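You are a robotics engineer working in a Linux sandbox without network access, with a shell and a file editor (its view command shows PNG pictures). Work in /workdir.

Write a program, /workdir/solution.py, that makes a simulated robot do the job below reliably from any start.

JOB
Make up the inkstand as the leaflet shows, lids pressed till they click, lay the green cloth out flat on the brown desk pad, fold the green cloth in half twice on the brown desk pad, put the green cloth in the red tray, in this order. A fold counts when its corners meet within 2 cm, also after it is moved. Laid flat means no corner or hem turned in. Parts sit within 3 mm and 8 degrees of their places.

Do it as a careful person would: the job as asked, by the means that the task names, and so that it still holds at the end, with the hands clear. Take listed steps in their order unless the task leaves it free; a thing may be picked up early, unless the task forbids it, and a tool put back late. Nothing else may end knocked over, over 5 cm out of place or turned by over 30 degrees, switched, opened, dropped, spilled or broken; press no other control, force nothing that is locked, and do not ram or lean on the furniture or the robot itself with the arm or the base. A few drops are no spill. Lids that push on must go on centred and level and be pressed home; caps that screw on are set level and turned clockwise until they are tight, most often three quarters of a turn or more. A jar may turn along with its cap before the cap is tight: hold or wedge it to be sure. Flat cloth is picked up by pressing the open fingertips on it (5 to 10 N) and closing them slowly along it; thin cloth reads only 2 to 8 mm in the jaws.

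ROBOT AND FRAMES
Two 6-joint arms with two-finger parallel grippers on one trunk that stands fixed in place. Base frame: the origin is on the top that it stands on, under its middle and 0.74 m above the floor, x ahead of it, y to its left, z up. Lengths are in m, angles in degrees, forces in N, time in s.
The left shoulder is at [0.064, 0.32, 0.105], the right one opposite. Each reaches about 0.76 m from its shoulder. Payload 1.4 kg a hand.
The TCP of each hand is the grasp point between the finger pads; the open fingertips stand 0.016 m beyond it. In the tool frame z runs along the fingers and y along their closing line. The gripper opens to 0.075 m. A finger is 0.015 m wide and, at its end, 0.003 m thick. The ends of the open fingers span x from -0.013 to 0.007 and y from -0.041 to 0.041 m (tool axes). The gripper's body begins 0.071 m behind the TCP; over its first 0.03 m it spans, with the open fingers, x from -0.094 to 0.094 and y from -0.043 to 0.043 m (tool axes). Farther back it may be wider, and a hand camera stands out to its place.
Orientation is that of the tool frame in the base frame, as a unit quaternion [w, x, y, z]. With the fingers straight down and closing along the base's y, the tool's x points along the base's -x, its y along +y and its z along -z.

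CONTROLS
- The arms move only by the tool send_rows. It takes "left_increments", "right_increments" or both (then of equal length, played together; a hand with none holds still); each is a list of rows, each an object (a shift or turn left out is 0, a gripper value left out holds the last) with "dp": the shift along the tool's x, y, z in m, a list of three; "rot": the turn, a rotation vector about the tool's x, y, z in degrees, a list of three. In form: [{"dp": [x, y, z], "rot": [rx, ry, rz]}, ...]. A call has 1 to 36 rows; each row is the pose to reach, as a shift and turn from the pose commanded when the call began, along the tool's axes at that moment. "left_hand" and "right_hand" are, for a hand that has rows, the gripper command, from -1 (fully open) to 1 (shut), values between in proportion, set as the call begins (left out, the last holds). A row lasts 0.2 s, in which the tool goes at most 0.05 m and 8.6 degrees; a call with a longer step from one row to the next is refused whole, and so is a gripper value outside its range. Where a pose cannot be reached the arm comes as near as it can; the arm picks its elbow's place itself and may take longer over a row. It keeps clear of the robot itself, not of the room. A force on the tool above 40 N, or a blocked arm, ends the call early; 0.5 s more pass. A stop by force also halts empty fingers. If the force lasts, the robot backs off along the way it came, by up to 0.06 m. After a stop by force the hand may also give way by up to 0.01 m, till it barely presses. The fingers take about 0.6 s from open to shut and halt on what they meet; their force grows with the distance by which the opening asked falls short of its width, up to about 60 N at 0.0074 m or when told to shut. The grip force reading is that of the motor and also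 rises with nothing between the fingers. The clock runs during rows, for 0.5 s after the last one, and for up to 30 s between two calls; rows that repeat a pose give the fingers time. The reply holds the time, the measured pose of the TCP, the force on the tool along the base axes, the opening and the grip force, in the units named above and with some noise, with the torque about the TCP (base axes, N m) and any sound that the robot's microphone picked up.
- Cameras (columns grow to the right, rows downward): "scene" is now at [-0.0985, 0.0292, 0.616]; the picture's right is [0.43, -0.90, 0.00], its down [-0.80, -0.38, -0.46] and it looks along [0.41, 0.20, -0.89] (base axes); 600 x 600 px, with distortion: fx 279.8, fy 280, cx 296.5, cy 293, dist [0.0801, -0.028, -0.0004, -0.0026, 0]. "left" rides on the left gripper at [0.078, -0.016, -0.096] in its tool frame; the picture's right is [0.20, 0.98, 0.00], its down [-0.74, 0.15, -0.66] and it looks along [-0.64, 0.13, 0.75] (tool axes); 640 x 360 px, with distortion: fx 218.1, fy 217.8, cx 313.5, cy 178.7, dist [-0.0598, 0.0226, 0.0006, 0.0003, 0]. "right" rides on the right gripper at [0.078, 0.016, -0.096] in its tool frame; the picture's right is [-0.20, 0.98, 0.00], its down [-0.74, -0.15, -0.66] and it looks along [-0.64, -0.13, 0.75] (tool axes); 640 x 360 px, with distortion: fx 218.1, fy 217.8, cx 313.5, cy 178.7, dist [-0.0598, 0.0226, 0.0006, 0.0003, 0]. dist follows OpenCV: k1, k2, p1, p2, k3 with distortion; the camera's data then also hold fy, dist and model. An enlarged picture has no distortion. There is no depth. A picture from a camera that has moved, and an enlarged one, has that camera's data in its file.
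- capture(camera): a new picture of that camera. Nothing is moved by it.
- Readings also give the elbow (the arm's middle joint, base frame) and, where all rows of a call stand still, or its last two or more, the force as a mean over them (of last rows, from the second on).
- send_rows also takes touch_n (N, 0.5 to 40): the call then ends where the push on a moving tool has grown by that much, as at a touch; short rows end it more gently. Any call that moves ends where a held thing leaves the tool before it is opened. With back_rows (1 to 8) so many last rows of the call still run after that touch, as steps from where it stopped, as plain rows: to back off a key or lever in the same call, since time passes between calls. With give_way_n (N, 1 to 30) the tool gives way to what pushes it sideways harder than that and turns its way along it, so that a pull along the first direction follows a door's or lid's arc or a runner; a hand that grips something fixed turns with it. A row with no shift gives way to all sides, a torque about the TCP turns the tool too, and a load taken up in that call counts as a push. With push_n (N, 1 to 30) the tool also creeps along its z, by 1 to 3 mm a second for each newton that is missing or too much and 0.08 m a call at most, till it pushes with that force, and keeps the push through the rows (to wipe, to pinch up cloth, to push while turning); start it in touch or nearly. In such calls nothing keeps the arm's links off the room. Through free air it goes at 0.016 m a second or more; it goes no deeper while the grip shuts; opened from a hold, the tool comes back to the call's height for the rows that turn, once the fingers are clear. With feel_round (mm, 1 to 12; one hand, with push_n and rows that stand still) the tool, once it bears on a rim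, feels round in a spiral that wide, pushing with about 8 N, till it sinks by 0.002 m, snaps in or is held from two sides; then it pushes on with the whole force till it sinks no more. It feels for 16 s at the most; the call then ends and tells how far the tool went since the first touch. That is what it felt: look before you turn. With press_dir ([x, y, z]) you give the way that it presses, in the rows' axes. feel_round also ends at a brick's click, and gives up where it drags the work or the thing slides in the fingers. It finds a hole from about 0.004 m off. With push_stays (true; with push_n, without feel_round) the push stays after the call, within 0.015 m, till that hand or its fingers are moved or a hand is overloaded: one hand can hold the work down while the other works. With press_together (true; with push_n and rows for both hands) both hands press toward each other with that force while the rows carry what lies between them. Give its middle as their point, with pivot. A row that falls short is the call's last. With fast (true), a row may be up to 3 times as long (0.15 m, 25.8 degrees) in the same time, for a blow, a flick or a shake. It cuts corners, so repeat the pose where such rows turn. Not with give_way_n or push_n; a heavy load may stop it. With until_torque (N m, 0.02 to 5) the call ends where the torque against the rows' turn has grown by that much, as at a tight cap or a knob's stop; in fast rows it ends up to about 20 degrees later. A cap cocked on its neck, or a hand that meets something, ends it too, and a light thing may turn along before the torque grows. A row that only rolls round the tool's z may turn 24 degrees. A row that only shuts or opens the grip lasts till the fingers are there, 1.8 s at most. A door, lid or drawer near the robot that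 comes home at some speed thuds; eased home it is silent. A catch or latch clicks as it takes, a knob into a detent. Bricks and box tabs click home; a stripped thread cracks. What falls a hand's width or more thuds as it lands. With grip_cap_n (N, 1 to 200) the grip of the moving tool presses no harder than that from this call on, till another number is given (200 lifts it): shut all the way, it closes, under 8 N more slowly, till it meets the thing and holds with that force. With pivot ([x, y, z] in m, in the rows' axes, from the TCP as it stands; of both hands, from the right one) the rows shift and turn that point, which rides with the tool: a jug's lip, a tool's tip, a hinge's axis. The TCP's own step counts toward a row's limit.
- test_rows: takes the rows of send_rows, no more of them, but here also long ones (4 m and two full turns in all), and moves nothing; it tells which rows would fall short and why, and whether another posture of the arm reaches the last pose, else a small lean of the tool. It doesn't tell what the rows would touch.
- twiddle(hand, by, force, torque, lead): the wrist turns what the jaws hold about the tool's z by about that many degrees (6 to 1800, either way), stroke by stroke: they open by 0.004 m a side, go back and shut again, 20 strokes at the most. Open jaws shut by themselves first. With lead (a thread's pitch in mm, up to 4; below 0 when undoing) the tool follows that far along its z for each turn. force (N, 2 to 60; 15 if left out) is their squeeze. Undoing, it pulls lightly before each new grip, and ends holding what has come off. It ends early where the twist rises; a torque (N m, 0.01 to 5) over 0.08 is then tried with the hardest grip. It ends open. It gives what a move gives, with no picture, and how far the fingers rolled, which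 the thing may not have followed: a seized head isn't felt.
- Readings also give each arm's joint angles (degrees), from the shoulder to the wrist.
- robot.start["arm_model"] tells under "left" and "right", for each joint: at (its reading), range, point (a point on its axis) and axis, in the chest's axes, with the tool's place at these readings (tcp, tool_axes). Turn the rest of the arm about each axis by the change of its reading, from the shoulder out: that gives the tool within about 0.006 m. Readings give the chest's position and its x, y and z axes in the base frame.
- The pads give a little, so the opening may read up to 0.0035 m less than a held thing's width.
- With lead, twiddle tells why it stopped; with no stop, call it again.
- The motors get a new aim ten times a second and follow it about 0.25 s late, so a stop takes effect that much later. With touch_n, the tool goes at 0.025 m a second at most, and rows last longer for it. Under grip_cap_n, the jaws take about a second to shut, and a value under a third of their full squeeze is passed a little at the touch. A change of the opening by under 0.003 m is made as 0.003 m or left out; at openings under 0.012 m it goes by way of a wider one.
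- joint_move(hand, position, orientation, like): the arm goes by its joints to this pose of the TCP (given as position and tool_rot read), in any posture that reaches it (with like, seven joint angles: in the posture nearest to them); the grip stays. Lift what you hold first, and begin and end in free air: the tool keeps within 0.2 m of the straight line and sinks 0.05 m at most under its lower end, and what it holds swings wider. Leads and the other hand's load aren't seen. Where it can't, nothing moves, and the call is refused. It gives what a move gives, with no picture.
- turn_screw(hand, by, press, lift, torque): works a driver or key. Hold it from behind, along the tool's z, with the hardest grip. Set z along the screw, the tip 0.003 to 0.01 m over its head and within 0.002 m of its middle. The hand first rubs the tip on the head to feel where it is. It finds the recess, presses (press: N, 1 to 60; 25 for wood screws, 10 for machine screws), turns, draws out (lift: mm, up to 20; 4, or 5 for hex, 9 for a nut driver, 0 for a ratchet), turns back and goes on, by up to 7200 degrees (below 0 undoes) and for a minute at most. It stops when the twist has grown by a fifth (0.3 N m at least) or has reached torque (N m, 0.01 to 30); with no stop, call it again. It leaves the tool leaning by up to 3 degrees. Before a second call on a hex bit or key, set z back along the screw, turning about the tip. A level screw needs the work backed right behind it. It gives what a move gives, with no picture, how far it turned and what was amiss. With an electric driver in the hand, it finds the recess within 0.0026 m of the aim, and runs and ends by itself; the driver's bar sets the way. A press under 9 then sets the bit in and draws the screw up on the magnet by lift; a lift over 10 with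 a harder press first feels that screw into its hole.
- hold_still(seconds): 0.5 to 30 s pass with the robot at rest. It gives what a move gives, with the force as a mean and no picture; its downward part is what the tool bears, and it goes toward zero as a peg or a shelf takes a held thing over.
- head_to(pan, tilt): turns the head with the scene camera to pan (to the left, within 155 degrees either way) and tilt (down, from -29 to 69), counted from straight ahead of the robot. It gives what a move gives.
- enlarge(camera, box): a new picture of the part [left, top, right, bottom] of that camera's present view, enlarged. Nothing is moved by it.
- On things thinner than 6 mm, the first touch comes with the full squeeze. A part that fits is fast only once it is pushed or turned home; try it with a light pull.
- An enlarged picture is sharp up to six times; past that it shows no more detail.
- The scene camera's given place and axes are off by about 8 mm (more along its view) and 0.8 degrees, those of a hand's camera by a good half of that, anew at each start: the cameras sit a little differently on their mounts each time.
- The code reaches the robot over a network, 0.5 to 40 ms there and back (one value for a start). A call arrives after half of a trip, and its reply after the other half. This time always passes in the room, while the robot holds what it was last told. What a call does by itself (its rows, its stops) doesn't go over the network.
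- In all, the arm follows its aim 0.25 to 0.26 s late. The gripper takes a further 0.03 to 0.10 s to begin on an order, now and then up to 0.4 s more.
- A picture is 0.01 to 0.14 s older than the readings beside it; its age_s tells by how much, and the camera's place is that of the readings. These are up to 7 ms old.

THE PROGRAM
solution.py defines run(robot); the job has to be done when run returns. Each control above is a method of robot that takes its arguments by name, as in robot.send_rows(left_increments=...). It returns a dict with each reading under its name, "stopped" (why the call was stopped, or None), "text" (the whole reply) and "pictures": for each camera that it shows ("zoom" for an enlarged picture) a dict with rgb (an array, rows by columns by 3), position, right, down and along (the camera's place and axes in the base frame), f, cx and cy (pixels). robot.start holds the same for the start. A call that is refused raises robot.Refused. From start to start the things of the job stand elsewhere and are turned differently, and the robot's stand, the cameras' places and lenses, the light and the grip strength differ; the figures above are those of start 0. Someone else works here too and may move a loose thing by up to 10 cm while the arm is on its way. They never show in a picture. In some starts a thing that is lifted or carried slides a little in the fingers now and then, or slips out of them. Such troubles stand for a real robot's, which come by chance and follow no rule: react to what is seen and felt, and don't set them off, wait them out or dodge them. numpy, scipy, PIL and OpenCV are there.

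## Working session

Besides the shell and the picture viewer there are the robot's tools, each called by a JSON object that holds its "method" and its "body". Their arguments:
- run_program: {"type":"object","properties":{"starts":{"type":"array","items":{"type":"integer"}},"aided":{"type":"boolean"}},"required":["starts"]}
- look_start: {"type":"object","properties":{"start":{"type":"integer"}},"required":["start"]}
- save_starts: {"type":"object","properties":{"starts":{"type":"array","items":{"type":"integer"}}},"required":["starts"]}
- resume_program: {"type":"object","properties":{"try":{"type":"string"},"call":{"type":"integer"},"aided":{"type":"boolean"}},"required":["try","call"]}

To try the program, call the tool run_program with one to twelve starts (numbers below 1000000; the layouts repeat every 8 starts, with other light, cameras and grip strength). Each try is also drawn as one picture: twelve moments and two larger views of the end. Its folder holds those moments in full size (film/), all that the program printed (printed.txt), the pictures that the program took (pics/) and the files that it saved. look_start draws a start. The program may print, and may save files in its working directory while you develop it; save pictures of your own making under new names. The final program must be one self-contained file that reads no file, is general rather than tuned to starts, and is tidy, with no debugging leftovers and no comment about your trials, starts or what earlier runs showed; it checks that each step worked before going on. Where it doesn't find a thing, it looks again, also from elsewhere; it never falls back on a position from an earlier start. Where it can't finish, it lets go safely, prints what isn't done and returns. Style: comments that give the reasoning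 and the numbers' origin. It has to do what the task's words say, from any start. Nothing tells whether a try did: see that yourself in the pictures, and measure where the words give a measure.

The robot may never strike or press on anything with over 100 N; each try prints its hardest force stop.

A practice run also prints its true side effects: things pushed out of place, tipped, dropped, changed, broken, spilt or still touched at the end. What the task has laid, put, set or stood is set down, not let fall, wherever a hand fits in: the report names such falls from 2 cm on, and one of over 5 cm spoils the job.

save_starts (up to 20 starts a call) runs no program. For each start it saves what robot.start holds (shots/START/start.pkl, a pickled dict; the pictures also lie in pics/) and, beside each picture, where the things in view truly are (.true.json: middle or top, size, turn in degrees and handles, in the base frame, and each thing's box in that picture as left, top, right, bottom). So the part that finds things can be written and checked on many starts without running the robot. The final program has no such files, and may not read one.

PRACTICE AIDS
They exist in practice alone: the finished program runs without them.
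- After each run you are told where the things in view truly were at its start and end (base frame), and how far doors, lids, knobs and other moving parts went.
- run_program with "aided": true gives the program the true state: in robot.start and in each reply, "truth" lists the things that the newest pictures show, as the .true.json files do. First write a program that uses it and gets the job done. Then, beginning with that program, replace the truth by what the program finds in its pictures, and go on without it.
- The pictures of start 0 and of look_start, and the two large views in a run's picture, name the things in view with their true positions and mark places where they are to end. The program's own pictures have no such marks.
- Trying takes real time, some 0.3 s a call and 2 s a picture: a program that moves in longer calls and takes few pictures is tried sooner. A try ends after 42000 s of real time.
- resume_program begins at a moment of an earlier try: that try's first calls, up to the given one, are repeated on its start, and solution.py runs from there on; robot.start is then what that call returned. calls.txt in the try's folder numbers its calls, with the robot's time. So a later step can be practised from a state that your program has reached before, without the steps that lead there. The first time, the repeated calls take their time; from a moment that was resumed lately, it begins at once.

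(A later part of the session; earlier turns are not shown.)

{"method": "run_program", "body": {"starts": [404,410,401,407], "aided": true}}

```text
start 404: the program ran to its end; ended at 364 s after 240 calls; force stops 0; side effects: none; picture: runs/120_start404/film.png
truly, at the start (base frame, m): inkstand base middle [0.097, 0.565, 0.015], turned 79.0 degrees; inkwell middle [0.264, 0.61, 0.027], turned 95.0 degrees; pen socket middle [0.358, 0.501, 0.022], turned 90.0 degrees; desk pen middle [0.336, 0.45, 0.066], turned 90.0 degrees; inkwell middle [0.336, 0.61, 0.027], turned 86.0 degrees; pen socket middle [0.242, 0.501, 0.022], turned 90.0 degrees; desk pen middle [0.264, 0.45, 0.066], turned 90.0 degrees; sand shaker middle [0.3, 0.501, 0.028], turned 90.0 degrees; inkwell lid middle [0.336, 0.55, 0.015], turned 90.0 degrees; inkwell lid middle [0.264, 0.55, 0.015], turned 90.0 degrees; green cloth middle [0.185, 0.217, 0.025], its own corners [[0.276, 0.157, 0.006], [0.256, 0.236, 0.001], [0.128, 0.3, 0.001], [0.152, 0.144, 0.001]], 18% lying open; brown desk pad top [0.2, 0.215, 0.0], turned 90.0 degrees; red tray inside top [0.287, -0.12, 0.005], turned 97.0 degrees; red tray middle [0.287, -0.12, 0.011], turned 97.0 degrees; inkstand leaflet middle [-0.144, 0.504, 0.133], turned 88.0 degrees; inkstand parts tray middle [0.3, 0.535, 0.019], turned 90.0 degrees
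truly, at the end (base frame, m): inkstand base middle [0.097, 0.565, 0.015], turned 79.0 degrees; inkwell middle [0.088, 0.518, 0.034], turned 79.0 degrees; pen socket middle [0.115, 0.662, 0.029], turned 88.0 degrees; desk pen middle [0.078, 0.469, 0.079], turned 155.0 degrees; inkwell middle [0.106, 0.612, 0.034], turned 79.0 degrees; pen socket middle [0.078, 0.469, 0.029], turned 124.0 degrees; desk pen middle [0.116, 0.662, 0.079], turned 134.0 degrees; sand shaker middle [0.097, 0.564, 0.035], turned 91.0 degrees; inkwell lid middle [0.106, 0.612, 0.056], turned 79.0 degrees; inkwell lid middle [0.088, 0.518, 0.056], turned 162.0 degrees; green cloth middle [0.185, 0.217, 0.025], its own corners [[0.276, 0.157, 0.006], [0.256, 0.236, 0.001], [0.128, 0.3, 0.001], [0.152, 0.144, 0.001]], 18% lying open; brown desk pad top [0.2, 0.215, 0.0], turned 90.0 degrees; red tray inside top [0.287, -0.12, 0.005], turned 97.0 degrees; inkstand parts tray middle [0.3, 0.535, 0.019], turned 90.0 degrees; red tray middle [0.287, -0.12, 0.011], turned 97.0 degrees

start 410: the program ran to its end; ended at 359 s after 235 calls; force stops 0; side effects: none; picture: runs/120_start410/film.png
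truly, at the start (base frame, m): inkstand base middle [0.108, 0.549, 0.015], turned 91.0 degrees; inkwell middle [0.267, 0.623, 0.027], turned 97.0 degrees; pen socket middle [0.364, 0.516, 0.022], turned 92.0 degrees; desk pen middle [0.344, 0.465, 0.066], turned 92.0 degrees; inkwell middle [0.339, 0.625, 0.027], turned 88.0 degrees; pen socket middle [0.249, 0.513, 0.022], turned 92.0 degrees; desk pen middle [0.272, 0.463, 0.066], turned 92.0 degrees; sand shaker middle [0.307, 0.515, 0.028], turned 92.0 degrees; inkwell lid middle [0.341, 0.565, 0.015], turned 92.0 degrees; inkwell lid middle [0.269, 0.563, 0.015], turned 92.0 degrees; green cloth middle [0.185, 0.217, 0.025], its own corners [[0.276, 0.157, 0.006], [0.256, 0.236, 0.001], [0.128, 0.3, 0.001], [0.152, 0.144, 0.001]], 18% lying open; brown desk pad top [0.2, 0.215, 0.0], turned 90.0 degrees; red tray inside top [0.275, -0.128, 0.005], turned 69.0 degrees; inkstand parts tray middle [0.306, 0.549, 0.019], turned 92.0 degrees; red tray middle [0.275, -0.128, 0.011], turned 69.0 degrees; inkstand leaflet middle [-0.145, 0.495, 0.133], turned 89.0 degrees
truly, at the end (base frame, m): inkstand base middle [0.108, 0.549, 0.015], turned 91.0 degrees; inkwell middle [0.11, 0.5, 0.034], turned 91.0 degrees; pen socket middle [0.106, 0.647, 0.029], turned 128.0 degrees; desk pen middle [0.11, 0.452, 0.079], turned 155.0 degrees; inkwell middle [0.108, 0.596, 0.034], turned 91.0 degrees; pen socket middle [0.111, 0.451, 0.029], turned 124.0 degrees; desk pen middle [0.107, 0.647, 0.079], turned 136.0 degrees; sand shaker middle [0.109, 0.548, 0.035], turned 99.0 degrees; inkwell lid middle [0.108, 0.596, 0.056], turned 120.0 degrees; inkwell lid middle [0.11, 0.5, 0.056], turned 157.0 degrees; green cloth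 middle [0.185, 0.217, 0.025], its own corners [[0.276, 0.157, 0.006], [0.256, 0.236, 0.001], [0.128, 0.3, 0.001], [0.152, 0.144, 0.001]], 18% lying open; brown desk pad top [0.2, 0.215, 0.0], turned 90.0 degrees; red tray inside top [0.275, -0.128, 0.005], turned 69.0 degrees; red tray middle [0.275, -0.128, 0.011], turned 69.0 degrees; inkstand parts tray middle [0.306, 0.548, 0.019], turned 92.0 degrees

start 401: the program ran to its end; ended at 355 s after 232 calls; force stops 0; side effects: none; picture: runs/120_start401/film.png
truly, at the start (base frame, m): inkstand base middle [0.113, 0.559, 0.015], turned 86.0 degrees; inkwell middle [0.294, 0.633, 0.027], turned 88.0 degrees; pen socket middle [0.374, 0.513, 0.022], turned 83.0 degrees; desk pen middle [0.346, 0.465, 0.066], turned 83.0 degrees; inkwell middle [0.366, 0.624, 0.027], turned 79.0 degrees; pen socket middle [0.26, 0.527, 0.022], turned 83.0 degrees; desk pen middle [0.273, 0.477, 0.066], turned 82.0 degrees; sand shaker middle [0.317, 0.52, 0.028], turned 83.0 degrees; inkwell lid middle [0.358, 0.564, 0.015], turned 83.0 degrees; inkwell lid middle [0.287, 0.573, 0.015], turned 83.0 degrees; green cloth middle [0.185, 0.217, 0.025], its own corners [[0.276, 0.157, 0.006], [0.256, 0.236, 0.001], [0.128, 0.3, 0.001], [0.152, 0.144, 0.001]], 18% lying open; brown desk pad top [0.2, 0.215, 0.0], turned 90.0 degrees; red tray inside top [0.264, -0.156, 0.005], turned 95.0 degrees; red tray middle [0.264, -0.156, 0.011], turned 95.0 degrees; inkstand parts tray middle [0.321, 0.554, 0.019], turned 83.0 degrees; inkstand leaflet middle [-0.153, 0.447, 0.133], turned 82.0 degrees
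truly, at the end (base frame, m): inkstand base middle [0.113, 0.559, 0.015], turned 86.0 degrees; inkwell middle [0.109, 0.511, 0.034], turned 86.0 degrees; pen socket middle [0.12, 0.658, 0.029], turned 89.0 degrees; desk pen middle [0.108, 0.462, 0.079], turned 138.0 degrees; inkwell middle [0.116, 0.606, 0.034], turned 86.0 degrees; pen socket middle [0.107, 0.462, 0.029], turned 118.0 degrees; desk pen middle [0.12, 0.658, 0.079], turned 124.0 degrees; sand shaker middle [0.113, 0.559, 0.035], turned 105.0 degrees; inkwell lid middle [0.109, 0.511, 0.056], turned 169.0 degrees; inkwell lid middle [0.116, 0.606, 0.056], turned 152.0 degrees; green cloth middle [0.185, 0.217, 0.025], its own corners [[0.276, 0.157, 0.006], [0.256, 0.236, 0.001], [0.128, 0.3, 0.001], [0.152, 0.144, 0.001]], 18% lying open; brown desk pad top [0.2, 0.215, 0.0], turned 90.0 degrees; red tray inside top [0.264, -0.156, 0.005], turned 95.0 degrees; red tray middle [0.264, -0.156, 0.011], turned 95.0 degrees; inkstand parts tray middle [0.32, 0.555, 0.019], turned 83.0 degrees

start 407: the program ran to its end; ended at 388 s after 257 calls; force stops 0; side effects: none; picture: runs/120_start407/film.png
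truly, at the start (base frame, m): inkstand base middle [0.102, 0.561, 0.015], turned 79.0 degrees; inkwell middle [0.264, 0.61, 0.027], turned 95.0 degrees; pen socket middle [0.358, 0.501, 0.022], turned 90.0 degrees; desk pen middle [0.336, 0.45, 0.066], turned 90.0 degrees; inkwell middle [0.336, 0.61, 0.027], turned 86.0 degrees; pen socket middle [0.242, 0.501, 0.022], turned 90.0 degrees; desk pen middle [0.264, 0.45, 0.066], turned 90.0 degrees; sand shaker middle [0.3, 0.501, 0.028], turned 90.0 degrees; inkwell lid middle [0.336, 0.55, 0.015], turned 90.0 degrees; inkwell lid middle [0.264, 0.55, 0.015], turned 90.0 degrees; green cloth middle [0.185, 0.217, 0.025], its own corners [[0.276, 0.157, 0.006], [0.256, 0.236, 0.001], [0.128, 0.3, 0.001], [0.152, 0.144, 0.001]], 18% lying open; brown desk pad top [0.2, 0.215, 0.0], turned 90.0 degrees; red tray inside top [0.303, -0.144, 0.005], turned 93.0 degrees; red tray middle [0.303, -0.144, 0.011], turned 93.0 degrees; inkstand parts tray middle [0.3, 0.535, 0.019], turned 90.0 degrees; inkstand leaflet middle [-0.151, 0.446, 0.133], turned 94.0 degrees
truly, at the end (base frame, m): inkstand base middle [0.102, 0.561, 0.015], turned 79.0 degrees; inkwell middle [0.094, 0.513, 0.034], turned 79.0 degrees; pen socket middle [0.122, 0.657, 0.029], turned 82.0 degrees; desk pen middle [0.083, 0.466, 0.079], turned 150.0 degrees; inkwell middle [0.112, 0.609, 0.034], turned 78.0 degrees; pen socket middle [0.083, 0.465, 0.029], turned 125.0 degrees; desk pen middle [0.121, 0.659, 0.079], turned 131.0 degrees; sand shaker middle [0.102, 0.562, 0.035], turned 100.0 degrees; inkwell lid middle [0.112, 0.609, 0.056], turned 68.0 degrees; inkwell lid middle [0.094, 0.513, 0.056], turned 160.0 degrees; green cloth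 middle [0.185, 0.217, 0.025], its own corners [[0.276, 0.157, 0.006], [0.256, 0.236, 0.001], [0.128, 0.3, 0.001], [0.152, 0.144, 0.001]], 18% lying open; brown desk pad top [0.2, 0.215, 0.0], turned 90.0 degrees; red tray inside top [0.303, -0.144, 0.005], turned 93.0 degrees; red tray middle [0.303, -0.144, 0.011], turned 93.0 degrees; inkstand parts tray middle [0.3, 0.535, 0.019], turned 90.0 degrees
```

```bash
cd /workdir; for s in 404 410 401 407; do echo == $s; grep -h "LEAN\|FAILED\|TROUBLE\|DONE" runs/120_start$s/*.txt | cut -c1-150; done; python3 tools/final.py; wc solution.py; python3 -m pyflakes solution.py 2>&1 | head
```

```text
== 404
[201 306s] LEAN red 0.6 share 0.77 1.00 [-0.6  0.1] off [-2.  2.  0.] tilt 2
[203 308s] LEAN red 0.8 share 0.64 1.00 [-0.8  0.2] off [-2.  2.  0.] tilt 2
[206 312s] LEAN red 0.6 share 0.73 0.97 [-0.6  0.3] off [-2.  2.  0.] tilt 2
[227 345s] LEAN blue 2.5 share 0.89 0.61 [-0.8 -2.4] off [-1. -2.  0.] tilt 3
[229 347s] LEAN blue 2.9 share 0.77 0.74 [-1.2 -2.6] off [-1. -2.  0.] tilt 3
[238 361s] LEAN blue 1.3 share 0.84 0.53 [ 0.8 -1. ] off [-0.  0.  0.] tilt 0
[240 364s] DONE
== 410
[204 312s] LEAN red 1.5 share 0.79 0.97 [ 1.4 -0.6] off [1. 0. 0.] tilt 1
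[206 314s] LEAN red 1.2 share 0.85 1.00 [ 1.1 -0.4] off [1. 0. 0.] tilt 1
[209 319s] LEAN red 1.5 share 0.84 1.00 [ 1.4 -0.4] off [1. 0. 0.] tilt 1
[230 352s] LEAN blue 0.8 share 0.74 0.82 [-0.8 -0.1] off [0. 1. 0.] tilt 2
[232 354s] LEAN blue 0.5 share 0.79 0.94 [-0.5  0. ] off [0. 1. 0.] tilt 2
[235 359s] DONE
== 401
[201 308s] LEAN red 0.4 share 0.79 1.00 [ 0.3 -0.2] off [0. 1. 0.] tilt 1
[203 310s] LEAN red 0.4 share 0.73 1.00 [ 0.2 -0.4] off [0. 1. 0.] tilt 1
[206 314s] LEAN red 0.5 share 0.81 0.97 [ 0.3 -0.4] off [0. 1. 0.] tilt 1
[227 348s] LEAN blue 0.8 share 0.74 0.91 [ 0.7 -0.3] off [2. 1. 0.] tilt 0
[229 350s] LEAN blue 1.6 share 0.72 0.79 [ 1.3 -0.9] off [2. 1. 0.] tilt 0
[232 355s] DONE
== 407
[201 304s] LEAN red 3.4 share 0.78 0.94 [ 1.3 -3.1] off [ 1. -2.  0.] tilt 3
[203 306s] LEAN red 3.3 share 0.79 1.00 [ 1.1 -3.1] off [ 1. -2.  0.] tilt 3
[206 310s] LEAN red 3.6 share 0.77 0.97 [ 1.4 -3.3] off [ 1. -2.  0.] tilt 3
[215 324s] LEAN red 2.8 share 0.76 0.94 [0.6 2.7] off [1. 4. 0.] tilt 3
[223 336s] LEAN red 1.4 share 0.83 0.92 [-0.2  1.3] off [0. 2. 0.] tilt 2
[244 369s] LEAN blue 1.8 share 0.78 0.79 [ 0.9 -1.5] off [ 1. -1.  0.] tilt 1
[246 371s] LEAN blue 1.8 share 0.80 0.85 [ 1.  -1.4] off [ 1. -1.  0.] tilt 1
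[255 385s] LEAN blue 1.5 share 0.79 0.79 [ 0.5 -1.5] off [-0.  1.  0.] tilt 0
[257 388s] DONE
unused globals []
unused methods []
unused attributes []
2675 lines; 0 over 130; longest 128
semicolon 2035 wishes gives each arm's (point, R); the turns are kept small and near to those before.
  2674  17359 133888 solution.py
python3.13: No module named pyflakes
```

```bash
cd /workdir; python3 tools/final.py | tail -3; cp solution.py tidy_121.py; rm -rf src_121; cp -r src src_121; grep -n "LOG(\|SAVE(\|MARK(\|TRUE(\|overlap\|Spy" solution.py | head; diff tidy_119.py solution.py
```

```text
unused attributes []
2675 lines; 0 over 130; longest 128
semicolon 2035 wishes gives each arm's (point, R); the turns are kept small and near to those before.
787c787
<         self.pad_colour, self.brink, self.rehearsing, self.time, self.misses = None, None, False, 0.0, 0
---
>         self.pad_colour, self.brink, self.rehearsing, self.time = None, None, False, 0.0
1714a1715,1736
>     def lean_of(self, pen):
>         """The pose of a pen in its socket, or None if either does not show clearly."""
>         seat = self.seat(pen, pen.home)
>         view = self.close_view(placed(lathe((12, -6), (10, 122)), seat), 6)
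>         socket = self.fit_host(pen, view, grown(silhouette(view, placed(pen.body, seat)), 6).astype(np.float32))
>         foot = placed([0, 0, pen.home - HOLE_FLOOR], socket.x)
>         hidden = np.maximum(self.behind_hand(view), silhouette(view, placed(pen.host.body, socket.x)))
>         fit = pen.fit(view, hidden, np.zeros(6), [0.0002, 0.0002, 1, 0.0002, 2.5, 2.5], (foot, np.eye(3)))
>         return fit.x + np.r_[foot[:2], 0, foot[2], 0, 0] if min(socket.share, fit.share) > 0.45 else None
> 
>     def sight_pen(self, pen):
>         """The same from just above the pen, else with the hand turned to either side."""
>         arm, where, above = self.arm, self.lean_of(pen), self.arm.goal
>         for swing in (35, -35):
>             aside = arm.raised(gripping(pen.grasp_at(self.seat(pen, pen.home)), self.yaw + swing, self.pitch), 0.072)
>             if where is None and arm.ease(aside) > 0.3:
>                 with contextlib.suppress(Trouble):
>                     arm.go(*aside)
>                     where = self.lean_of(pen)
>                     arm.go(*above)
>         return where
> 
1717,1724c1739,1741
<         for _ in range(3):
<             seat = self.seat(pen, pen.home)
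<             view = self.close_view(placed(lathe((12, -6), (10, 122)), seat), 6)
<             socket = self.fit_host(pen, view, grown(silhouette(view, placed(pen.body, seat)), 6).astype(np.float32))
<             foot = placed([0, 0, pen.home - HOLE_FLOOR], socket.x)
<             hidden = np.maximum(self.behind_hand(view), silhouette(view, placed(pen.host.body, socket.x)))
<             fit = pen.fit(view, hidden, np.zeros(6), [0.0002, 0.0002, 1, 0.0002, 2.5, 2.5], (foot, np.eye(3)))
<             if length(fit.x[4:]) < 1.7 or min(socket.share, fit.share) < 0.45:
---
>         for limit in np.linspace(1.6, 2.6, 8):
>             where = self.sight_pen(pen)
>             if where is None or length(where[4:]) < limit:
1725a1743
>             foot = pose_of(where)[0]
1727c1745
<                 self.seize(pen, fit.x + np.r_[foot[:2], 0, foot[2], 0, 0], self.yaw)
---
>                 self.seize(pen, where, self.yaw)
2209,2213d2226
< def overlap(rig):
<     """How much farther cloth and fingers go to meet each other, once they have missed more than by chance."""
<     return 0.003 * np.clip(rig.misses - 1, 0, 3)
< 
< 
2231c2244
<                           (-0.002 - overlap(rig), under, 0.004)]]
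---
>                           (-0.002, under, 0.004)]]
2236d2248
<     rig.misses += not all(map(holds, sides))
2305c2317
<     ends, pulls = patch.far_edge(width), 0
---
>     ends, area, pulls = patch.far_edge(width), patch.area, 0
2309c2321,2322
<         jutting = ends[:, 0] > rig.brink + (0.002 if pulls < 2 else -0.004)
---
>         reach = np.array([patch.rim[length(patch.rim - end) < 0.04, 0].max() for end in ends])  # a corner may be blunt
>         jutting = reach > rig.brink + (0.002 if pulls < 2 else -0.004)
2317c2330
<             x, pulls = rig.brink + (0.012 if pulls else jut) + overlap(rig), pulls + 1
---
>             x, pulls = rig.brink + (0.012 if pulls else jut), pulls + 1
2322a2336,2337
>         if area - patch.area > 0.04 * width or (pulls and np.ptp(ends[:, 0]) > 0.045):
>             raise Trouble('the cloth hangs too far over the edge')  # one more pull might send it to the floor
2584c2599
<     span, beside = take_far_edge(rig, HALF, y, 0.02)
---
>     span, beside = take_far_edge(rig, HALF, y, 0.018)
2589,2590c2604,2605
<     arch = [(0.19, 0.105, 0.48), (0.14, 0.09, 0.6), (0.085, 0.055, 0.8)]  # on this way the fold only ever rolls inward
<     carry_between(rig, [(x + out, y, z, span, 0, flip) for out, z, flip in arch], step=0.012)
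---
>     arch = [(0.179, 0.105, 0.48), (0.129, 0.09, 0.6), (0.074, 0.055, 0.8)]  # on this way the fold only ever rolls inward
>     carry_between(rig, [(x + lead + out, y, z, span, 0, flip) for out, z, flip in arch], step=0.012)
```

{"method": "run_program", "body": {"starts": [500,501,502,503,504,505,506,507,508,509,510,511]}}

```text
start 500: the program ran to its end; ended at 2824 s after 1456 calls; force stops 0; side effects: none; picture: runs/121_start500/film.png
truly, at the start (base frame, m): inkstand base middle [0.097, 0.565, 0.015], turned 79.0 degrees; inkwell middle [0.264, 0.61, 0.027], turned 95.0 degrees; pen socket middle [0.358, 0.501, 0.022], turned 90.0 degrees; desk pen middle [0.336, 0.45, 0.066], turned 90.0 degrees; inkwell middle [0.336, 0.61, 0.027], turned 86.0 degrees; pen socket middle [0.242, 0.501, 0.022], turned 90.0 degrees; desk pen middle [0.264, 0.45, 0.066], turned 90.0 degrees; sand shaker middle [0.3, 0.501, 0.028], turned 90.0 degrees; inkwell lid middle [0.336, 0.55, 0.015], turned 90.0 degrees; inkwell lid middle [0.264, 0.55, 0.015], turned 90.0 degrees; green cloth middle [0.185, 0.217, 0.025], its own corners [[0.276, 0.157, 0.006], [0.256, 0.236, 0.001], [0.128, 0.3, 0.001], [0.152, 0.144, 0.001]], 18% lying open; brown desk pad top [0.2, 0.215, 0.0], turned 90.0 degrees; red tray inside top [0.287, -0.12, 0.005], turned 97.0 degrees; red tray middle [0.287, -0.12, 0.011], turned 97.0 degrees; inkstand leaflet middle [-0.144, 0.504, 0.133], turned 88.0 degrees; inkstand parts tray middle [0.3, 0.535, 0.019], turned 90.0 degrees
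truly, at the end (base frame, m): inkstand base middle [0.097, 0.565, 0.015], turned 79.0 degrees; inkwell middle [0.088, 0.518, 0.034], turned 78.0 degrees; pen socket middle [0.115, 0.662, 0.029], turned 89.0 degrees; desk pen middle [0.077, 0.47, 0.079], turned 157.0 degrees; inkwell middle [0.105, 0.611, 0.034], turned 79.0 degrees; pen socket middle [0.078, 0.468, 0.029], turned 126.0 degrees; desk pen middle [0.116, 0.662, 0.079], turned 134.0 degrees; sand shaker middle [0.097, 0.564, 0.035], turned 92.0 degrees; inkwell lid middle [0.105, 0.611, 0.056], turned 79.0 degrees; inkwell lid middle [0.088, 0.518, 0.056], turned 72.0 degrees; green cloth middle [0.3, -0.128, 0.011], its own corners [[0.371, -0.198, 0.016], [0.369, -0.201, 0.007], [0.365, -0.208, 0.009], [0.372, -0.205, 0.006]], 25% lying open; brown desk pad top [0.2, 0.215, 0.0], turned 90.0 degrees; red tray inside top [0.289, -0.134, 0.005], turned 94.0 degrees; red tray middle [0.289, -0.134, 0.011], turned 94.0 degrees; inkstand parts tray middle [0.3, 0.535, 0.019], turned 90.0 degrees

start 501: the program ran to its end; ended at 1330 s after 714 calls; force stops 0; side effects: none; picture: runs/121_start501/film.png
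truly, at the start (base frame, m): inkstand base middle [0.112, 0.537, 0.015], turned 93.0 degrees; inkwell middle [0.264, 0.61, 0.027], turned 95.0 degrees; pen socket middle [0.358, 0.501, 0.022], turned 90.0 degrees; desk pen middle [0.336, 0.45, 0.066], turned 90.0 degrees; inkwell middle [0.336, 0.61, 0.027], turned 86.0 degrees; pen socket middle [0.242, 0.501, 0.022], turned 90.0 degrees; desk pen middle [0.264, 0.45, 0.066], turned 90.0 degrees; sand shaker middle [0.3, 0.501, 0.028], turned 90.0 degrees; inkwell lid middle [0.336, 0.55, 0.015], turned 90.0 degrees; inkwell lid middle [0.264, 0.55, 0.015], turned 90.0 degrees; green cloth middle [0.185, 0.217, 0.025], its own corners [[0.276, 0.157, 0.006], [0.256, 0.236, 0.001], [0.128, 0.3, 0.001], [0.152, 0.144, 0.001]], 18% lying open; brown desk pad top [0.2, 0.215, 0.0], turned 90.0 degrees; red tray inside top [0.273, -0.152, 0.005], turned 83.0 degrees; inkstand parts tray middle [0.3, 0.535, 0.019], turned 90.0 degrees; red tray middle [0.273, -0.152, 0.011], turned 83.0 degrees; inkstand leaflet middle [-0.114, 0.584, 0.133], turned 88.0 degrees
truly, at the end (base frame, m): inkstand base middle [0.112, 0.537, 0.015], turned 93.0 degrees; inkwell middle [0.116, 0.489, 0.034], turned 93.0 degrees; pen socket middle [0.108, 0.635, 0.029], turned 87.0 degrees; desk pen middle [0.117, 0.44, 0.079], turned 160.0 degrees; inkwell middle [0.11, 0.585, 0.034], turned 93.0 degrees; pen socket middle [0.118, 0.44, 0.029], turned 130.0 degrees; desk pen middle [0.108, 0.635, 0.079], turned 134.0 degrees; sand shaker middle [0.113, 0.537, 0.035], turned 96.0 degrees; inkwell lid middle [0.11, 0.585, 0.056], turned 117.0 degrees; inkwell lid middle [0.116, 0.489, 0.056], turned 113.0 degrees; green cloth middle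 [0.299, -0.155, 0.012], its own corners [[0.363, -0.235, 0.009], [0.361, -0.24, 0.006], [0.357, -0.239, 0.006], [0.362, -0.231, 0.006]], 24% lying open; brown desk pad top [0.2, 0.215, 0.0], turned 90.0 degrees; red tray inside top [0.273, -0.152, 0.005], turned 83.0 degrees; red tray middle [0.273, -0.152, 0.011], turned 83.0 degrees; inkstand parts tray middle [0.3, 0.535, 0.019], turned 90.0 degrees

start 502: the program ran to its end; ended at 972 s after 556 calls; force stops 0; side effects: none; picture: runs/121_start502/film.png
truly, at the start (base frame, m): inkstand base middle [0.123, 0.567, 0.015], turned 90.0 degrees; inkwell middle [0.281, 0.623, 0.027], turned 93.0 degrees; pen socket middle [0.371, 0.512, 0.022], turned 88.0 degrees; desk pen middle [0.348, 0.461, 0.066], turned 88.0 degrees; inkwell middle [0.353, 0.621, 0.027], turned 84.0 degrees; pen socket middle [0.256, 0.515, 0.022], turned 88.0 degrees; desk pen middle [0.276, 0.463, 0.066], turned 88.0 degrees; sand shaker middle [0.314, 0.513, 0.028], turned 88.0 degrees; inkwell lid middle [0.351, 0.561, 0.015], turned 88.0 degrees; inkwell lid middle [0.279, 0.563, 0.015], turned 88.0 degrees; green cloth middle [0.185, 0.217, 0.025], its own corners [[0.276, 0.157, 0.006], [0.256, 0.236, 0.001], [0.128, 0.3, 0.001], [0.152, 0.144, 0.001]], 18% lying open; brown desk pad top [0.2, 0.215, 0.0], turned 90.0 degrees; red tray inside top [0.269, -0.143, 0.005], turned 74.0 degrees; inkstand parts tray middle [0.315, 0.547, 0.019], turned 88.0 degrees; red tray middle [0.269, -0.143, 0.011], turned 74.0 degrees; inkstand leaflet middle [-0.158, 0.525, 0.133], turned 80.0 degrees
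truly, at the end (base frame, m): inkstand base middle [0.123, 0.567, 0.015], turned 90.0 degrees; inkwell middle [0.123, 0.519, 0.034], turned 90.0 degrees; pen socket middle [0.122, 0.665, 0.029], turned 97.0 degrees; desk pen middle [0.125, 0.469, 0.079], turned 131.0 degrees; inkwell middle [0.123, 0.614, 0.034], turned 90.0 degrees; pen socket middle [0.124, 0.469, 0.029], turned 120.0 degrees; desk pen middle [0.122, 0.665, 0.079], turned 130.0 degrees; sand shaker middle [0.124, 0.566, 0.035], turned 95.0 degrees; inkwell lid middle [0.123, 0.614, 0.056], turned 116.0 degrees; inkwell lid middle [0.123, 0.519, 0.056], turned 102.0 degrees; green cloth middle [0.288, -0.149, 0.009], its own corners [[0.335, -0.241, 0.006], [0.337, -0.238, 0.01], [0.333, -0.244, 0.007], [0.336, -0.241, 0.006]], 26% lying open; brown desk pad top [0.2, 0.215, 0.0], turned 90.0 degrees; red tray inside top [0.269, -0.143, 0.005], turned 74.0 degrees; red tray middle [0.269, -0.143, 0.011], turned 74.0 degrees; inkstand parts tray middle [0.315, 0.547, 0.019], turned 89.0 degrees

start 503: the program ran to its end; ended at 1497 s after 800 calls; force stops 0; side effects: none; picture: runs/121_start503/film.png
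truly, at the start (base frame, m): inkstand base middle [0.102, 0.561, 0.015], turned 79.0 degrees; inkwell middle [0.264, 0.61, 0.027], turned 95.0 degrees; pen socket middle [0.358, 0.501, 0.022], turned 90.0 degrees; desk pen middle [0.336, 0.45, 0.066], turned 90.0 degrees; inkwell middle [0.336, 0.61, 0.027], turned 86.0 degrees; pen socket middle [0.242, 0.501, 0.022], turned 90.0 degrees; desk pen middle [0.264, 0.45, 0.066], turned 90.0 degrees; sand shaker middle [0.3, 0.501, 0.028], turned 90.0 degrees; inkwell lid middle [0.336, 0.55, 0.015], turned 90.0 degrees; inkwell lid middle [0.264, 0.55, 0.015], turned 90.0 degrees; green cloth middle [0.185, 0.217, 0.025], its own corners [[0.276, 0.157, 0.006], [0.256, 0.236, 0.001], [0.128, 0.3, 0.001], [0.152, 0.144, 0.001]], 18% lying open; brown desk pad top [0.2, 0.215, 0.0], turned 90.0 degrees; red tray inside top [0.303, -0.144, 0.005], turned 93.0 degrees; red tray middle [0.303, -0.144, 0.011], turned 93.0 degrees; inkstand parts tray middle [0.3, 0.535, 0.019], turned 90.0 degrees; inkstand leaflet middle [-0.151, 0.446, 0.133], turned 94.0 degrees
truly, at the end (base frame, m): inkstand base middle [0.102, 0.561, 0.015], turned 79.0 degrees; inkwell middle [0.093, 0.514, 0.034], turned 79.0 degrees; pen socket middle [0.121, 0.658, 0.029], turned 88.0 degrees; desk pen middle [0.085, 0.466, 0.079], turned 151.0 degrees; inkwell middle [0.111, 0.609, 0.034], turned 79.0 degrees; pen socket middle [0.084, 0.466, 0.029], turned 121.0 degrees; desk pen middle [0.121, 0.658, 0.079], turned 132.0 degrees; sand shaker middle [0.102, 0.561, 0.035], turned 100.0 degrees; inkwell lid middle [0.111, 0.609, 0.056], turned 68.0 degrees; inkwell lid middle [0.093, 0.514, 0.056], turned 158.0 degrees; green cloth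 middle [0.323, -0.14, 0.011], its own corners [[0.397, -0.211, 0.007], [0.389, -0.214, 0.009], [0.397, -0.209, 0.013], [0.397, -0.214, 0.009]], 25% lying open; brown desk pad top [0.2, 0.215, 0.0], turned 90.0 degrees; red tray inside top [0.303, -0.144, 0.005], turned 93.0 degrees; red tray middle [0.303, -0.144, 0.011], turned 93.0 degrees; inkstand parts tray middle [0.3, 0.535, 0.019], turned 90.0 degrees

start 504: the program ran to its end; ended at 914 s after 521 calls; force stops 0; side effects: none; picture: runs/121_start504/film.png
truly, at the start (base frame, m): inkstand base middle [0.11, 0.538, 0.015], turned 94.0 degrees; inkwell middle [0.278, 0.632, 0.027], turned 97.0 degrees; pen socket middle [0.374, 0.525, 0.022], turned 92.0 degrees; desk pen middle [0.354, 0.474, 0.066], turned 92.0 degrees; inkwell middle [0.349, 0.634, 0.027], turned 88.0 degrees; pen socket middle [0.259, 0.522, 0.022], turned 92.0 degrees; desk pen middle [0.285, 0.471, 0.066], turned 93.0 degrees; sand shaker middle [0.317, 0.524, 0.028], turned 92.0 degrees; inkwell lid middle [0.351, 0.574, 0.015], turned 92.0 degrees; inkwell lid middle [0.279, 0.571, 0.015], turned 92.0 degrees; green cloth middle [0.185, 0.217, 0.025], its own corners [[0.276, 0.157, 0.006], [0.256, 0.236, 0.001], [0.128, 0.3, 0.001], [0.152, 0.144, 0.001]], 18% lying open; brown desk pad top [0.2, 0.215, 0.0], turned 90.0 degrees; red tray inside top [0.235, -0.137, 0.005], turned 90.0 degrees; inkstand leaflet middle [-0.139, 0.569, 0.133], turned 78.0 degrees; red tray middle [0.235, -0.137, 0.011], turned 90.0 degrees; inkstand parts tray middle [0.316, 0.558, 0.019], turned 92.0 degrees
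truly, at the end (base frame, m): inkstand base middle [0.11, 0.538, 0.015], turned 94.0 degrees; inkwell middle [0.114, 0.49, 0.034], turned 94.0 degrees; pen socket middle [0.104, 0.636, 0.029], turned 103.0 degrees; desk pen middle [0.116, 0.443, 0.079], turned 147.0 degrees; inkwell middle [0.107, 0.586, 0.034], turned 93.0 degrees; pen socket middle [0.117, 0.441, 0.029], turned 102.0 degrees; desk pen middle [0.104, 0.637, 0.079], turned 138.0 degrees; sand shaker middle [0.111, 0.538, 0.035], turned 88.0 degrees; inkwell lid middle [0.107, 0.586, 0.056], turned 168.0 degrees; inkwell lid middle [0.114, 0.49, 0.056], turned 105.0 degrees; green cloth middle [0.254, -0.137, 0.011], its own corners [[0.326, -0.211, 0.007], [0.325, -0.206, 0.006], [0.328, -0.212, 0.009], [0.328, -0.211, 0.008]], 24% lying open; brown desk pad top [0.2, 0.215, 0.0], turned 90.0 degrees; red tray inside top [0.235, -0.137, 0.005], turned 90.0 degrees; inkstand parts tray middle [0.316, 0.557, 0.019], turned 92.0 degrees; red tray middle [0.235, -0.137, 0.011], turned 90.0 degrees

start 505: the program ran to its end; ended at 1156 s after 634 calls; force stops 0; side effects: none; picture: runs/121_start505/film.png
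truly, at the start (base frame, m): inkstand base middle [0.113, 0.559, 0.015], turned 86.0 degrees; inkwell middle [0.294, 0.633, 0.027], turned 88.0 degrees; pen socket middle [0.374, 0.513, 0.022], turned 83.0 degrees; desk pen middle [0.346, 0.465, 0.066], turned 83.0 degrees; inkwell middle [0.366, 0.624, 0.027], turned 79.0 degrees; pen socket middle [0.26, 0.527, 0.022], turned 83.0 degrees; desk pen middle [0.275, 0.474, 0.066], turned 83.0 degrees; sand shaker middle [0.317, 0.52, 0.028], turned 83.0 degrees; inkwell lid middle [0.358, 0.564, 0.015], turned 83.0 degrees; inkwell lid middle [0.287, 0.573, 0.015], turned 83.0 degrees; green cloth middle [0.185, 0.217, 0.025], its own corners [[0.276, 0.157, 0.006], [0.256, 0.236, 0.001], [0.128, 0.3, 0.001], [0.152, 0.144, 0.001]], 18% lying open; brown desk pad top [0.2, 0.215, 0.0], turned 90.0 degrees; red tray inside top [0.264, -0.156, 0.005], turned 95.0 degrees; red tray middle [0.264, -0.156, 0.011], turned 95.0 degrees; inkstand parts tray middle [0.321, 0.554, 0.019], turned 83.0 degrees; inkstand leaflet middle [-0.153, 0.447, 0.133], turned 82.0 degrees
truly, at the end (base frame, m): inkstand base middle [0.113, 0.559, 0.015], turned 86.0 degrees; inkwell middle [0.11, 0.511, 0.034], turned 86.0 degrees; pen socket middle [0.12, 0.658, 0.029], turned 92.0 degrees; desk pen middle [0.107, 0.463, 0.079], turned 137.0 degrees; inkwell middle [0.116, 0.606, 0.034], turned 86.0 degrees; pen socket middle [0.107, 0.462, 0.029], turned 129.0 degrees; desk pen middle [0.121, 0.658, 0.079], turned 122.0 degrees; sand shaker middle [0.114, 0.559, 0.035], turned 90.0 degrees; inkwell lid middle [0.116, 0.606, 0.056], turned 171.0 degrees; inkwell lid middle [0.11, 0.511, 0.056], turned 150.0 degrees; green cloth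 middle [0.284, -0.159, 0.011], its own corners [[0.36, -0.224, 0.007], [0.354, -0.225, 0.006], [0.352, -0.228, 0.007], [0.357, -0.227, 0.008]], 24% lying open; brown desk pad top [0.2, 0.215, 0.0], turned 90.0 degrees; red tray inside top [0.264, -0.156, 0.005], turned 95.0 degrees; red tray middle [0.264, -0.156, 0.011], turned 95.0 degrees; inkstand parts tray middle [0.321, 0.554, 0.019], turned 83.0 degrees

start 506: the program ran to its end; ended at 2228 s after 1198 calls; force stops 0; side effects: none; picture: runs/121_start506/film.png
truly, at the start (base frame, m): inkstand base middle [0.108, 0.549, 0.015], turned 91.0 degrees; inkwell middle [0.267, 0.623, 0.027], turned 97.0 degrees; pen socket middle [0.364, 0.516, 0.022], turned 92.0 degrees; desk pen middle [0.344, 0.465, 0.066], turned 92.0 degrees; inkwell middle [0.339, 0.625, 0.027], turned 88.0 degrees; pen socket middle [0.249, 0.513, 0.022], turned 92.0 degrees; desk pen middle [0.272, 0.463, 0.066], turned 92.0 degrees; sand shaker middle [0.307, 0.515, 0.028], turned 92.0 degrees; inkwell lid middle [0.341, 0.565, 0.015], turned 92.0 degrees; inkwell lid middle [0.269, 0.563, 0.015], turned 92.0 degrees; green cloth middle [0.185, 0.217, 0.025], its own corners [[0.276, 0.157, 0.006], [0.256, 0.236, 0.001], [0.128, 0.3, 0.001], [0.152, 0.144, 0.001]], 18% lying open; brown desk pad top [0.2, 0.215, 0.0], turned 90.0 degrees; red tray inside top [0.275, -0.128, 0.005], turned 69.0 degrees; red tray middle [0.275, -0.128, 0.011], turned 69.0 degrees; inkstand leaflet middle [-0.145, 0.495, 0.133], turned 89.0 degrees; inkstand parts tray middle [0.306, 0.549, 0.019], turned 92.0 degrees
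truly, at the end (base frame, m): inkstand base middle [0.108, 0.549, 0.015], turned 91.0 degrees; inkwell middle [0.11, 0.5, 0.034], turned 91.0 degrees; pen socket middle [0.106, 0.647, 0.029], turned 106.0 degrees; desk pen middle [0.111, 0.453, 0.079], turned 152.0 degrees; inkwell middle [0.107, 0.596, 0.034], turned 91.0 degrees; pen socket middle [0.111, 0.452, 0.029], turned 126.0 degrees; desk pen middle [0.106, 0.647, 0.079], turned 135.0 degrees; sand shaker middle [0.108, 0.549, 0.035], turned 99.0 degrees; inkwell lid middle [0.107, 0.596, 0.056], turned 123.0 degrees; inkwell lid middle [0.11, 0.5, 0.056], turned 156.0 degrees; green cloth middle [0.296, -0.141, 0.012], its own corners [[0.341, -0.236, 0.006], [0.34, -0.233, 0.007], [0.339, -0.23, 0.01], [0.344, -0.231, 0.006]], 25% lying open; brown desk pad top [0.2, 0.215, 0.0], turned 90.0 degrees; red tray inside top [0.275, -0.128, 0.005], turned 69.0 degrees; red tray middle [0.275, -0.128, 0.011], turned 69.0 degrees; inkstand parts tray middle [0.306, 0.549, 0.019], turned 92.0 degrees

start 507: the program ran to its end; ended at 3427 s after 1955 calls; force stops 0; side effects: signing cloth on the floor; picture: runs/121_start507/film.png
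truly, at the start (base frame, m): inkstand base middle [0.092, 0.551, 0.015], turned 105.0 degrees; inkwell middle [0.281, 0.644, 0.027], turned 92.0 degrees; pen socket middle [0.368, 0.53, 0.022], turned 87.0 degrees; desk pen middle [0.344, 0.481, 0.066], turned 87.0 degrees; inkwell middle [0.353, 0.64, 0.027], turned 83.0 degrees; pen socket middle [0.253, 0.537, 0.022], turned 87.0 degrees; desk pen middle [0.272, 0.485, 0.066], turned 87.0 degrees; sand shaker middle [0.311, 0.534, 0.028], turned 87.0 degrees; inkwell lid middle [0.349, 0.581, 0.015], turned 87.0 degrees; inkwell lid middle [0.278, 0.584, 0.015], turned 87.0 degrees; green cloth middle [0.185, 0.217, 0.025], its own corners [[0.276, 0.157, 0.006], [0.256, 0.236, 0.001], [0.128, 0.3, 0.001], [0.152, 0.144, 0.001]], 18% lying open; brown desk pad top [0.2, 0.215, 0.0], turned 90.0 degrees; red tray inside top [0.245, -0.132, 0.005], turned 84.0 degrees; inkstand parts tray middle [0.313, 0.568, 0.019], turned 87.0 degrees; red tray middle [0.245, -0.132, 0.011], turned 84.0 degrees; inkstand leaflet middle [-0.14, 0.514, 0.133], turned 88.0 degrees
truly, at the end (base frame, m): inkstand base middle [0.092, 0.551, 0.015], turned 105.0 degrees; inkwell middle [0.106, 0.504, 0.034], turned 105.0 degrees; pen socket middle [0.067, 0.646, 0.029], turned 92.0 degrees; desk pen middle [0.119, 0.457, 0.079], turned 144.0 degrees; inkwell middle [0.079, 0.597, 0.034], turned 105.0 degrees; pen socket middle [0.118, 0.456, 0.029], turned 124.0 degrees; desk pen middle [0.068, 0.646, 0.079], turned 134.0 degrees; sand shaker middle [0.092, 0.55, 0.035], turned 106.0 degrees; inkwell lid middle [0.079, 0.597, 0.056], turned 169.0 degrees; inkwell lid middle [0.106, 0.504, 0.056], turned 152.0 degrees; green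 cloth middle [0.497, 0.228, -0.732], its own corners [[0.574, 0.411, -0.716], [0.609, 0.19, -0.722], [0.398, 0.042, -0.735], [0.429, 0.277, -0.739]], 44% lying open; brown desk pad top [0.2, 0.215, 0.0], turned 90.0 degrees; red tray inside top [0.245, -0.132, 0.005], turned 84.0 degrees; red tray middle [0.245, -0.132, 0.011], turned 84.0 degrees; inkstand parts tray middle [0.313, 0.568, 0.019], turned 87.0 degrees
Not done: lay the cloth out flat, fold the cloth twice, put the cloth in the tray (the cloth does not come to lie flat).

start 508: the program ran to its end; ended at 4226 s after 2359 calls; force stops 0; side effects: none; picture: runs/121_start508/film.png
truly, at the start (base frame, m): inkstand base middle [0.097, 0.565, 0.015], turned 79.0 degrees; inkwell middle [0.264, 0.61, 0.027], turned 95.0 degrees; pen socket middle [0.358, 0.501, 0.022], turned 90.0 degrees; desk pen middle [0.336, 0.45, 0.066], turned 90.0 degrees; inkwell middle [0.336, 0.61, 0.027], turned 86.0 degrees; pen socket middle [0.242, 0.501, 0.022], turned 90.0 degrees; desk pen middle [0.264, 0.45, 0.066], turned 90.0 degrees; sand shaker middle [0.3, 0.501, 0.028], turned 90.0 degrees; inkwell lid middle [0.336, 0.55, 0.015], turned 90.0 degrees; inkwell lid middle [0.264, 0.55, 0.015], turned 90.0 degrees; green cloth middle [0.185, 0.217, 0.025], its own corners [[0.276, 0.157, 0.006], [0.256, 0.236, 0.001], [0.128, 0.3, 0.001], [0.152, 0.144, 0.001]], 18% lying open; brown desk pad top [0.2, 0.215, 0.0], turned 90.0 degrees; red tray inside top [0.287, -0.12, 0.005], turned 97.0 degrees; red tray middle [0.287, -0.12, 0.011], turned 97.0 degrees; inkstand leaflet middle [-0.144, 0.504, 0.133], turned 88.0 degrees; inkstand parts tray middle [0.3, 0.535, 0.019], turned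 90.0 degrees
truly, at the end (base frame, m): inkstand base middle [0.04, 0.582, 0.015], turned 79.0 degrees; inkwell middle [0.03, 0.535, 0.034], turned 79.0 degrees; pen socket middle [0.06, 0.678, 0.029], turned 107.0 degrees; desk pen middle [0.019, 0.489, 0.079], turned 164.0 degrees; inkwell middle [0.05, 0.628, 0.034], turned 79.0 degrees; pen socket middle [0.02, 0.486, 0.029], turned 108.0 degrees; desk pen middle [0.06, 0.678, 0.079], turned 143.0 degrees; sand shaker middle [0.04, 0.581, 0.035], turned 113.0 degrees; inkwell lid middle [0.05, 0.628, 0.056], turned -171.0 degrees; inkwell lid middle [0.03, 0.535, 0.056], turned 136.0 degrees; green cloth middle [0.259, 0.209, 0.001], its own corners [[0.109, 0.041, 0.001], [0.098, 0.353, 0.006], [0.406, 0.377, 0.001], [0.426, 0.065, 0.001]], 99% lying open; brown desk pad top [0.2, 0.215, 0.0], turned 90.0 degrees; red tray inside top [0.287, -0.12, 0.005], turned 97.0 degrees; inkstand parts tray middle [0.3, 0.535, 0.019], turned 90.0 degrees; red tray middle [0.287, -0.12, 0.011], turned 97.0 degrees
Not done: lay the cloth out flat, fold the cloth twice, put the cloth in the tray (the cloth does not come to lie flat).

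start 509: the program ran to its end; ended at 1422 s after 787 calls; force stops 0; side effects: none; picture: runs/121_start509/film.png
truly, at the start (base frame, m): inkstand base middle [0.112, 0.537, 0.015], turned 93.0 degrees; inkwell middle [0.264, 0.61, 0.027], turned 95.0 degrees; pen socket middle [0.358, 0.501, 0.022], turned 90.0 degrees; desk pen middle [0.336, 0.45, 0.066], turned 90.0 degrees; inkwell middle [0.336, 0.61, 0.027], turned 86.0 degrees; pen socket middle [0.242, 0.501, 0.022], turned 90.0 degrees; desk pen middle [0.264, 0.45, 0.066], turned 90.0 degrees; sand shaker middle [0.3, 0.501, 0.028], turned 90.0 degrees; inkwell lid middle [0.336, 0.55, 0.015], turned 90.0 degrees; inkwell lid middle [0.264, 0.55, 0.015], turned 90.0 degrees; green cloth middle [0.185, 0.217, 0.025], its own corners [[0.276, 0.157, 0.006], [0.256, 0.236, 0.001], [0.128, 0.3, 0.001], [0.152, 0.144, 0.001]], 18% lying open; brown desk pad top [0.2, 0.215, 0.0], turned 90.0 degrees; red tray inside top [0.273, -0.152, 0.005], turned 83.0 degrees; inkstand parts tray middle [0.3, 0.535, 0.019], turned 90.0 degrees; red tray middle [0.273, -0.152, 0.011], turned 83.0 degrees; inkstand leaflet middle [-0.114, 0.584, 0.133], turned 88.0 degrees
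truly, at the end (base frame, m): inkstand base middle [0.112, 0.537, 0.015], turned 93.0 degrees; inkwell middle [0.116, 0.489, 0.034], turned 93.0 degrees; pen socket middle [0.108, 0.635, 0.029], turned 86.0 degrees; desk pen middle [0.118, 0.44, 0.079], turned 159.0 degrees; inkwell middle [0.11, 0.585, 0.034], turned 93.0 degrees; pen socket middle [0.119, 0.44, 0.029], turned 130.0 degrees; desk pen middle [0.108, 0.635, 0.079], turned 134.0 degrees; sand shaker middle [0.113, 0.536, 0.035], turned 97.0 degrees; inkwell lid middle [0.11, 0.585, 0.056], turned 117.0 degrees; inkwell lid middle [0.116, 0.489, 0.056], turned 153.0 degrees; green cloth middle [0.289, -0.155, 0.01], its own corners [[0.351, -0.235, 0.006], [0.357, -0.24, 0.006], [0.359, -0.235, 0.007], [0.35, -0.235, 0.006]], 25% lying open; brown desk pad top [0.2, 0.215, 0.0], turned 90.0 degrees; red tray inside top [0.273, -0.152, 0.005], turned 83.0 degrees; red tray middle [0.273, -0.152, 0.011], turned 83.0 degrees; inkstand parts tray middle [0.3, 0.535, 0.019], turned 90.0 degrees

start 510: the program ran to its end; ended at 1078 s after 605 calls; force stops 0; side effects: none; picture: runs/121_start510/film.png
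truly, at the start (base frame, m): inkstand base middle [0.123, 0.567, 0.015], turned 90.0 degrees; inkwell middle [0.281, 0.623, 0.027], turned 93.0 degrees; pen socket middle [0.371, 0.512, 0.022], turned 88.0 degrees; desk pen middle [0.348, 0.461, 0.066], turned 88.0 degrees; inkwell middle [0.353, 0.621, 0.027], turned 84.0 degrees; pen socket middle [0.256, 0.515, 0.022], turned 88.0 degrees; desk pen middle [0.276, 0.463, 0.066], turned 88.0 degrees; sand shaker middle [0.314, 0.513, 0.028], turned 88.0 degrees; inkwell lid middle [0.351, 0.561, 0.015], turned 88.0 degrees; inkwell lid middle [0.279, 0.563, 0.015], turned 88.0 degrees; green cloth middle [0.185, 0.217, 0.025], its own corners [[0.276, 0.157, 0.006], [0.256, 0.236, 0.001], [0.128, 0.3, 0.001], [0.152, 0.144, 0.001]], 18% lying open; brown desk pad top [0.2, 0.215, 0.0], turned 90.0 degrees; red tray inside top [0.269, -0.143, 0.005], turned 74.0 degrees; inkstand parts tray middle [0.315, 0.547, 0.019], turned 88.0 degrees; red tray middle [0.269, -0.143, 0.011], turned 74.0 degrees; inkstand leaflet middle [-0.158, 0.525, 0.133], turned 80.0 degrees
truly, at the end (base frame, m): inkstand base middle [0.123, 0.567, 0.015], turned 90.0 degrees; inkwell middle [0.124, 0.518, 0.034], turned 90.0 degrees; pen socket middle [0.122, 0.666, 0.029], turned 84.0 degrees; desk pen middle [0.125, 0.468, 0.079], turned 127.0 degrees; inkwell middle [0.122, 0.614, 0.034], turned 90.0 degrees; pen socket middle [0.125, 0.469, 0.029], turned 108.0 degrees; desk pen middle [0.123, 0.665, 0.079], turned 131.0 degrees; sand shaker middle [0.123, 0.566, 0.035], turned 94.0 degrees; inkwell lid middle [0.124, 0.518, 0.056], turned 109.0 degrees; inkwell lid middle [0.122, 0.614, 0.056], turned 156.0 degrees; green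 cloth middle [0.287, -0.152, 0.01], its own corners [[0.33, -0.245, 0.007], [0.332, -0.244, 0.006], [0.331, -0.248, 0.009], [0.334, -0.246, 0.008]], 26% lying open; brown desk pad top [0.2, 0.215, 0.0], turned 90.0 degrees; red tray inside top [0.269, -0.143, 0.005], turned 74.0 degrees; red tray middle [0.269, -0.143, 0.011], turned 74.0 degrees; inkstand parts tray middle [0.315, 0.547, 0.019], turned 88.0 degrees

start 511: the program ran to its end; ended at 1242 s after 699 calls; force stops 0; side effects: none; picture: runs/121_start511/film.png
truly, at the start (base frame, m): inkstand base middle [0.102, 0.561, 0.015], turned 79.0 degrees; inkwell middle [0.264, 0.61, 0.027], turned 95.0 degrees; pen socket middle [0.358, 0.501, 0.022], turned 90.0 degrees; desk pen middle [0.336, 0.45, 0.066], turned 90.0 degrees; inkwell middle [0.336, 0.61, 0.027], turned 86.0 degrees; pen socket middle [0.242, 0.501, 0.022], turned 90.0 degrees; desk pen middle [0.264, 0.45, 0.066], turned 90.0 degrees; sand shaker middle [0.3, 0.501, 0.028], turned 90.0 degrees; inkwell lid middle [0.336, 0.55, 0.015], turned 90.0 degrees; inkwell lid middle [0.264, 0.55, 0.015], turned 90.0 degrees; green cloth middle [0.185, 0.217, 0.025], its own corners [[0.276, 0.157, 0.006], [0.256, 0.236, 0.001], [0.128, 0.3, 0.001], [0.152, 0.144, 0.001]], 18% lying open; brown desk pad top [0.2, 0.215, 0.0], turned 90.0 degrees; red tray inside top [0.303, -0.144, 0.005], turned 93.0 degrees; red tray middle [0.303, -0.144, 0.011], turned 93.0 degrees; inkstand parts tray middle [0.3, 0.535, 0.019], turned 90.0 degrees; inkstand leaflet middle [-0.151, 0.446, 0.133], turned 94.0 degrees
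truly, at the end (base frame, m): inkstand base middle [0.102, 0.561, 0.015], turned 79.0 degrees; inkwell middle [0.094, 0.514, 0.034], turned 79.0 degrees; pen socket middle [0.121, 0.658, 0.029], turned 100.0 degrees; desk pen middle [0.084, 0.468, 0.079], turned 155.0 degrees; inkwell middle [0.112, 0.609, 0.034], turned 79.0 degrees; pen socket middle [0.084, 0.465, 0.029], turned 116.0 degrees; desk pen middle [0.122, 0.658, 0.079], turned 131.0 degrees; sand shaker middle [0.102, 0.561, 0.035], turned 100.0 degrees; inkwell lid middle [0.112, 0.609, 0.056], turned 68.0 degrees; inkwell lid middle [0.094, 0.514, 0.056], turned 160.0 degrees; green cloth middle [0.321, -0.146, 0.01], its own corners [[0.404, -0.21, 0.01], [0.399, -0.215, 0.007], [0.394, -0.218, 0.007], [0.394, -0.215, 0.006]], 25% lying open; brown desk pad top [0.2, 0.215, 0.0], turned 90.0 degrees; red tray inside top [0.303, -0.144, 0.005], turned 93.0 degrees; red tray middle [0.303, -0.144, 0.011], turned 93.0 degrees; inkstand parts tray middle [0.3, 0.535, 0.019], turned 90.0 degrees
```

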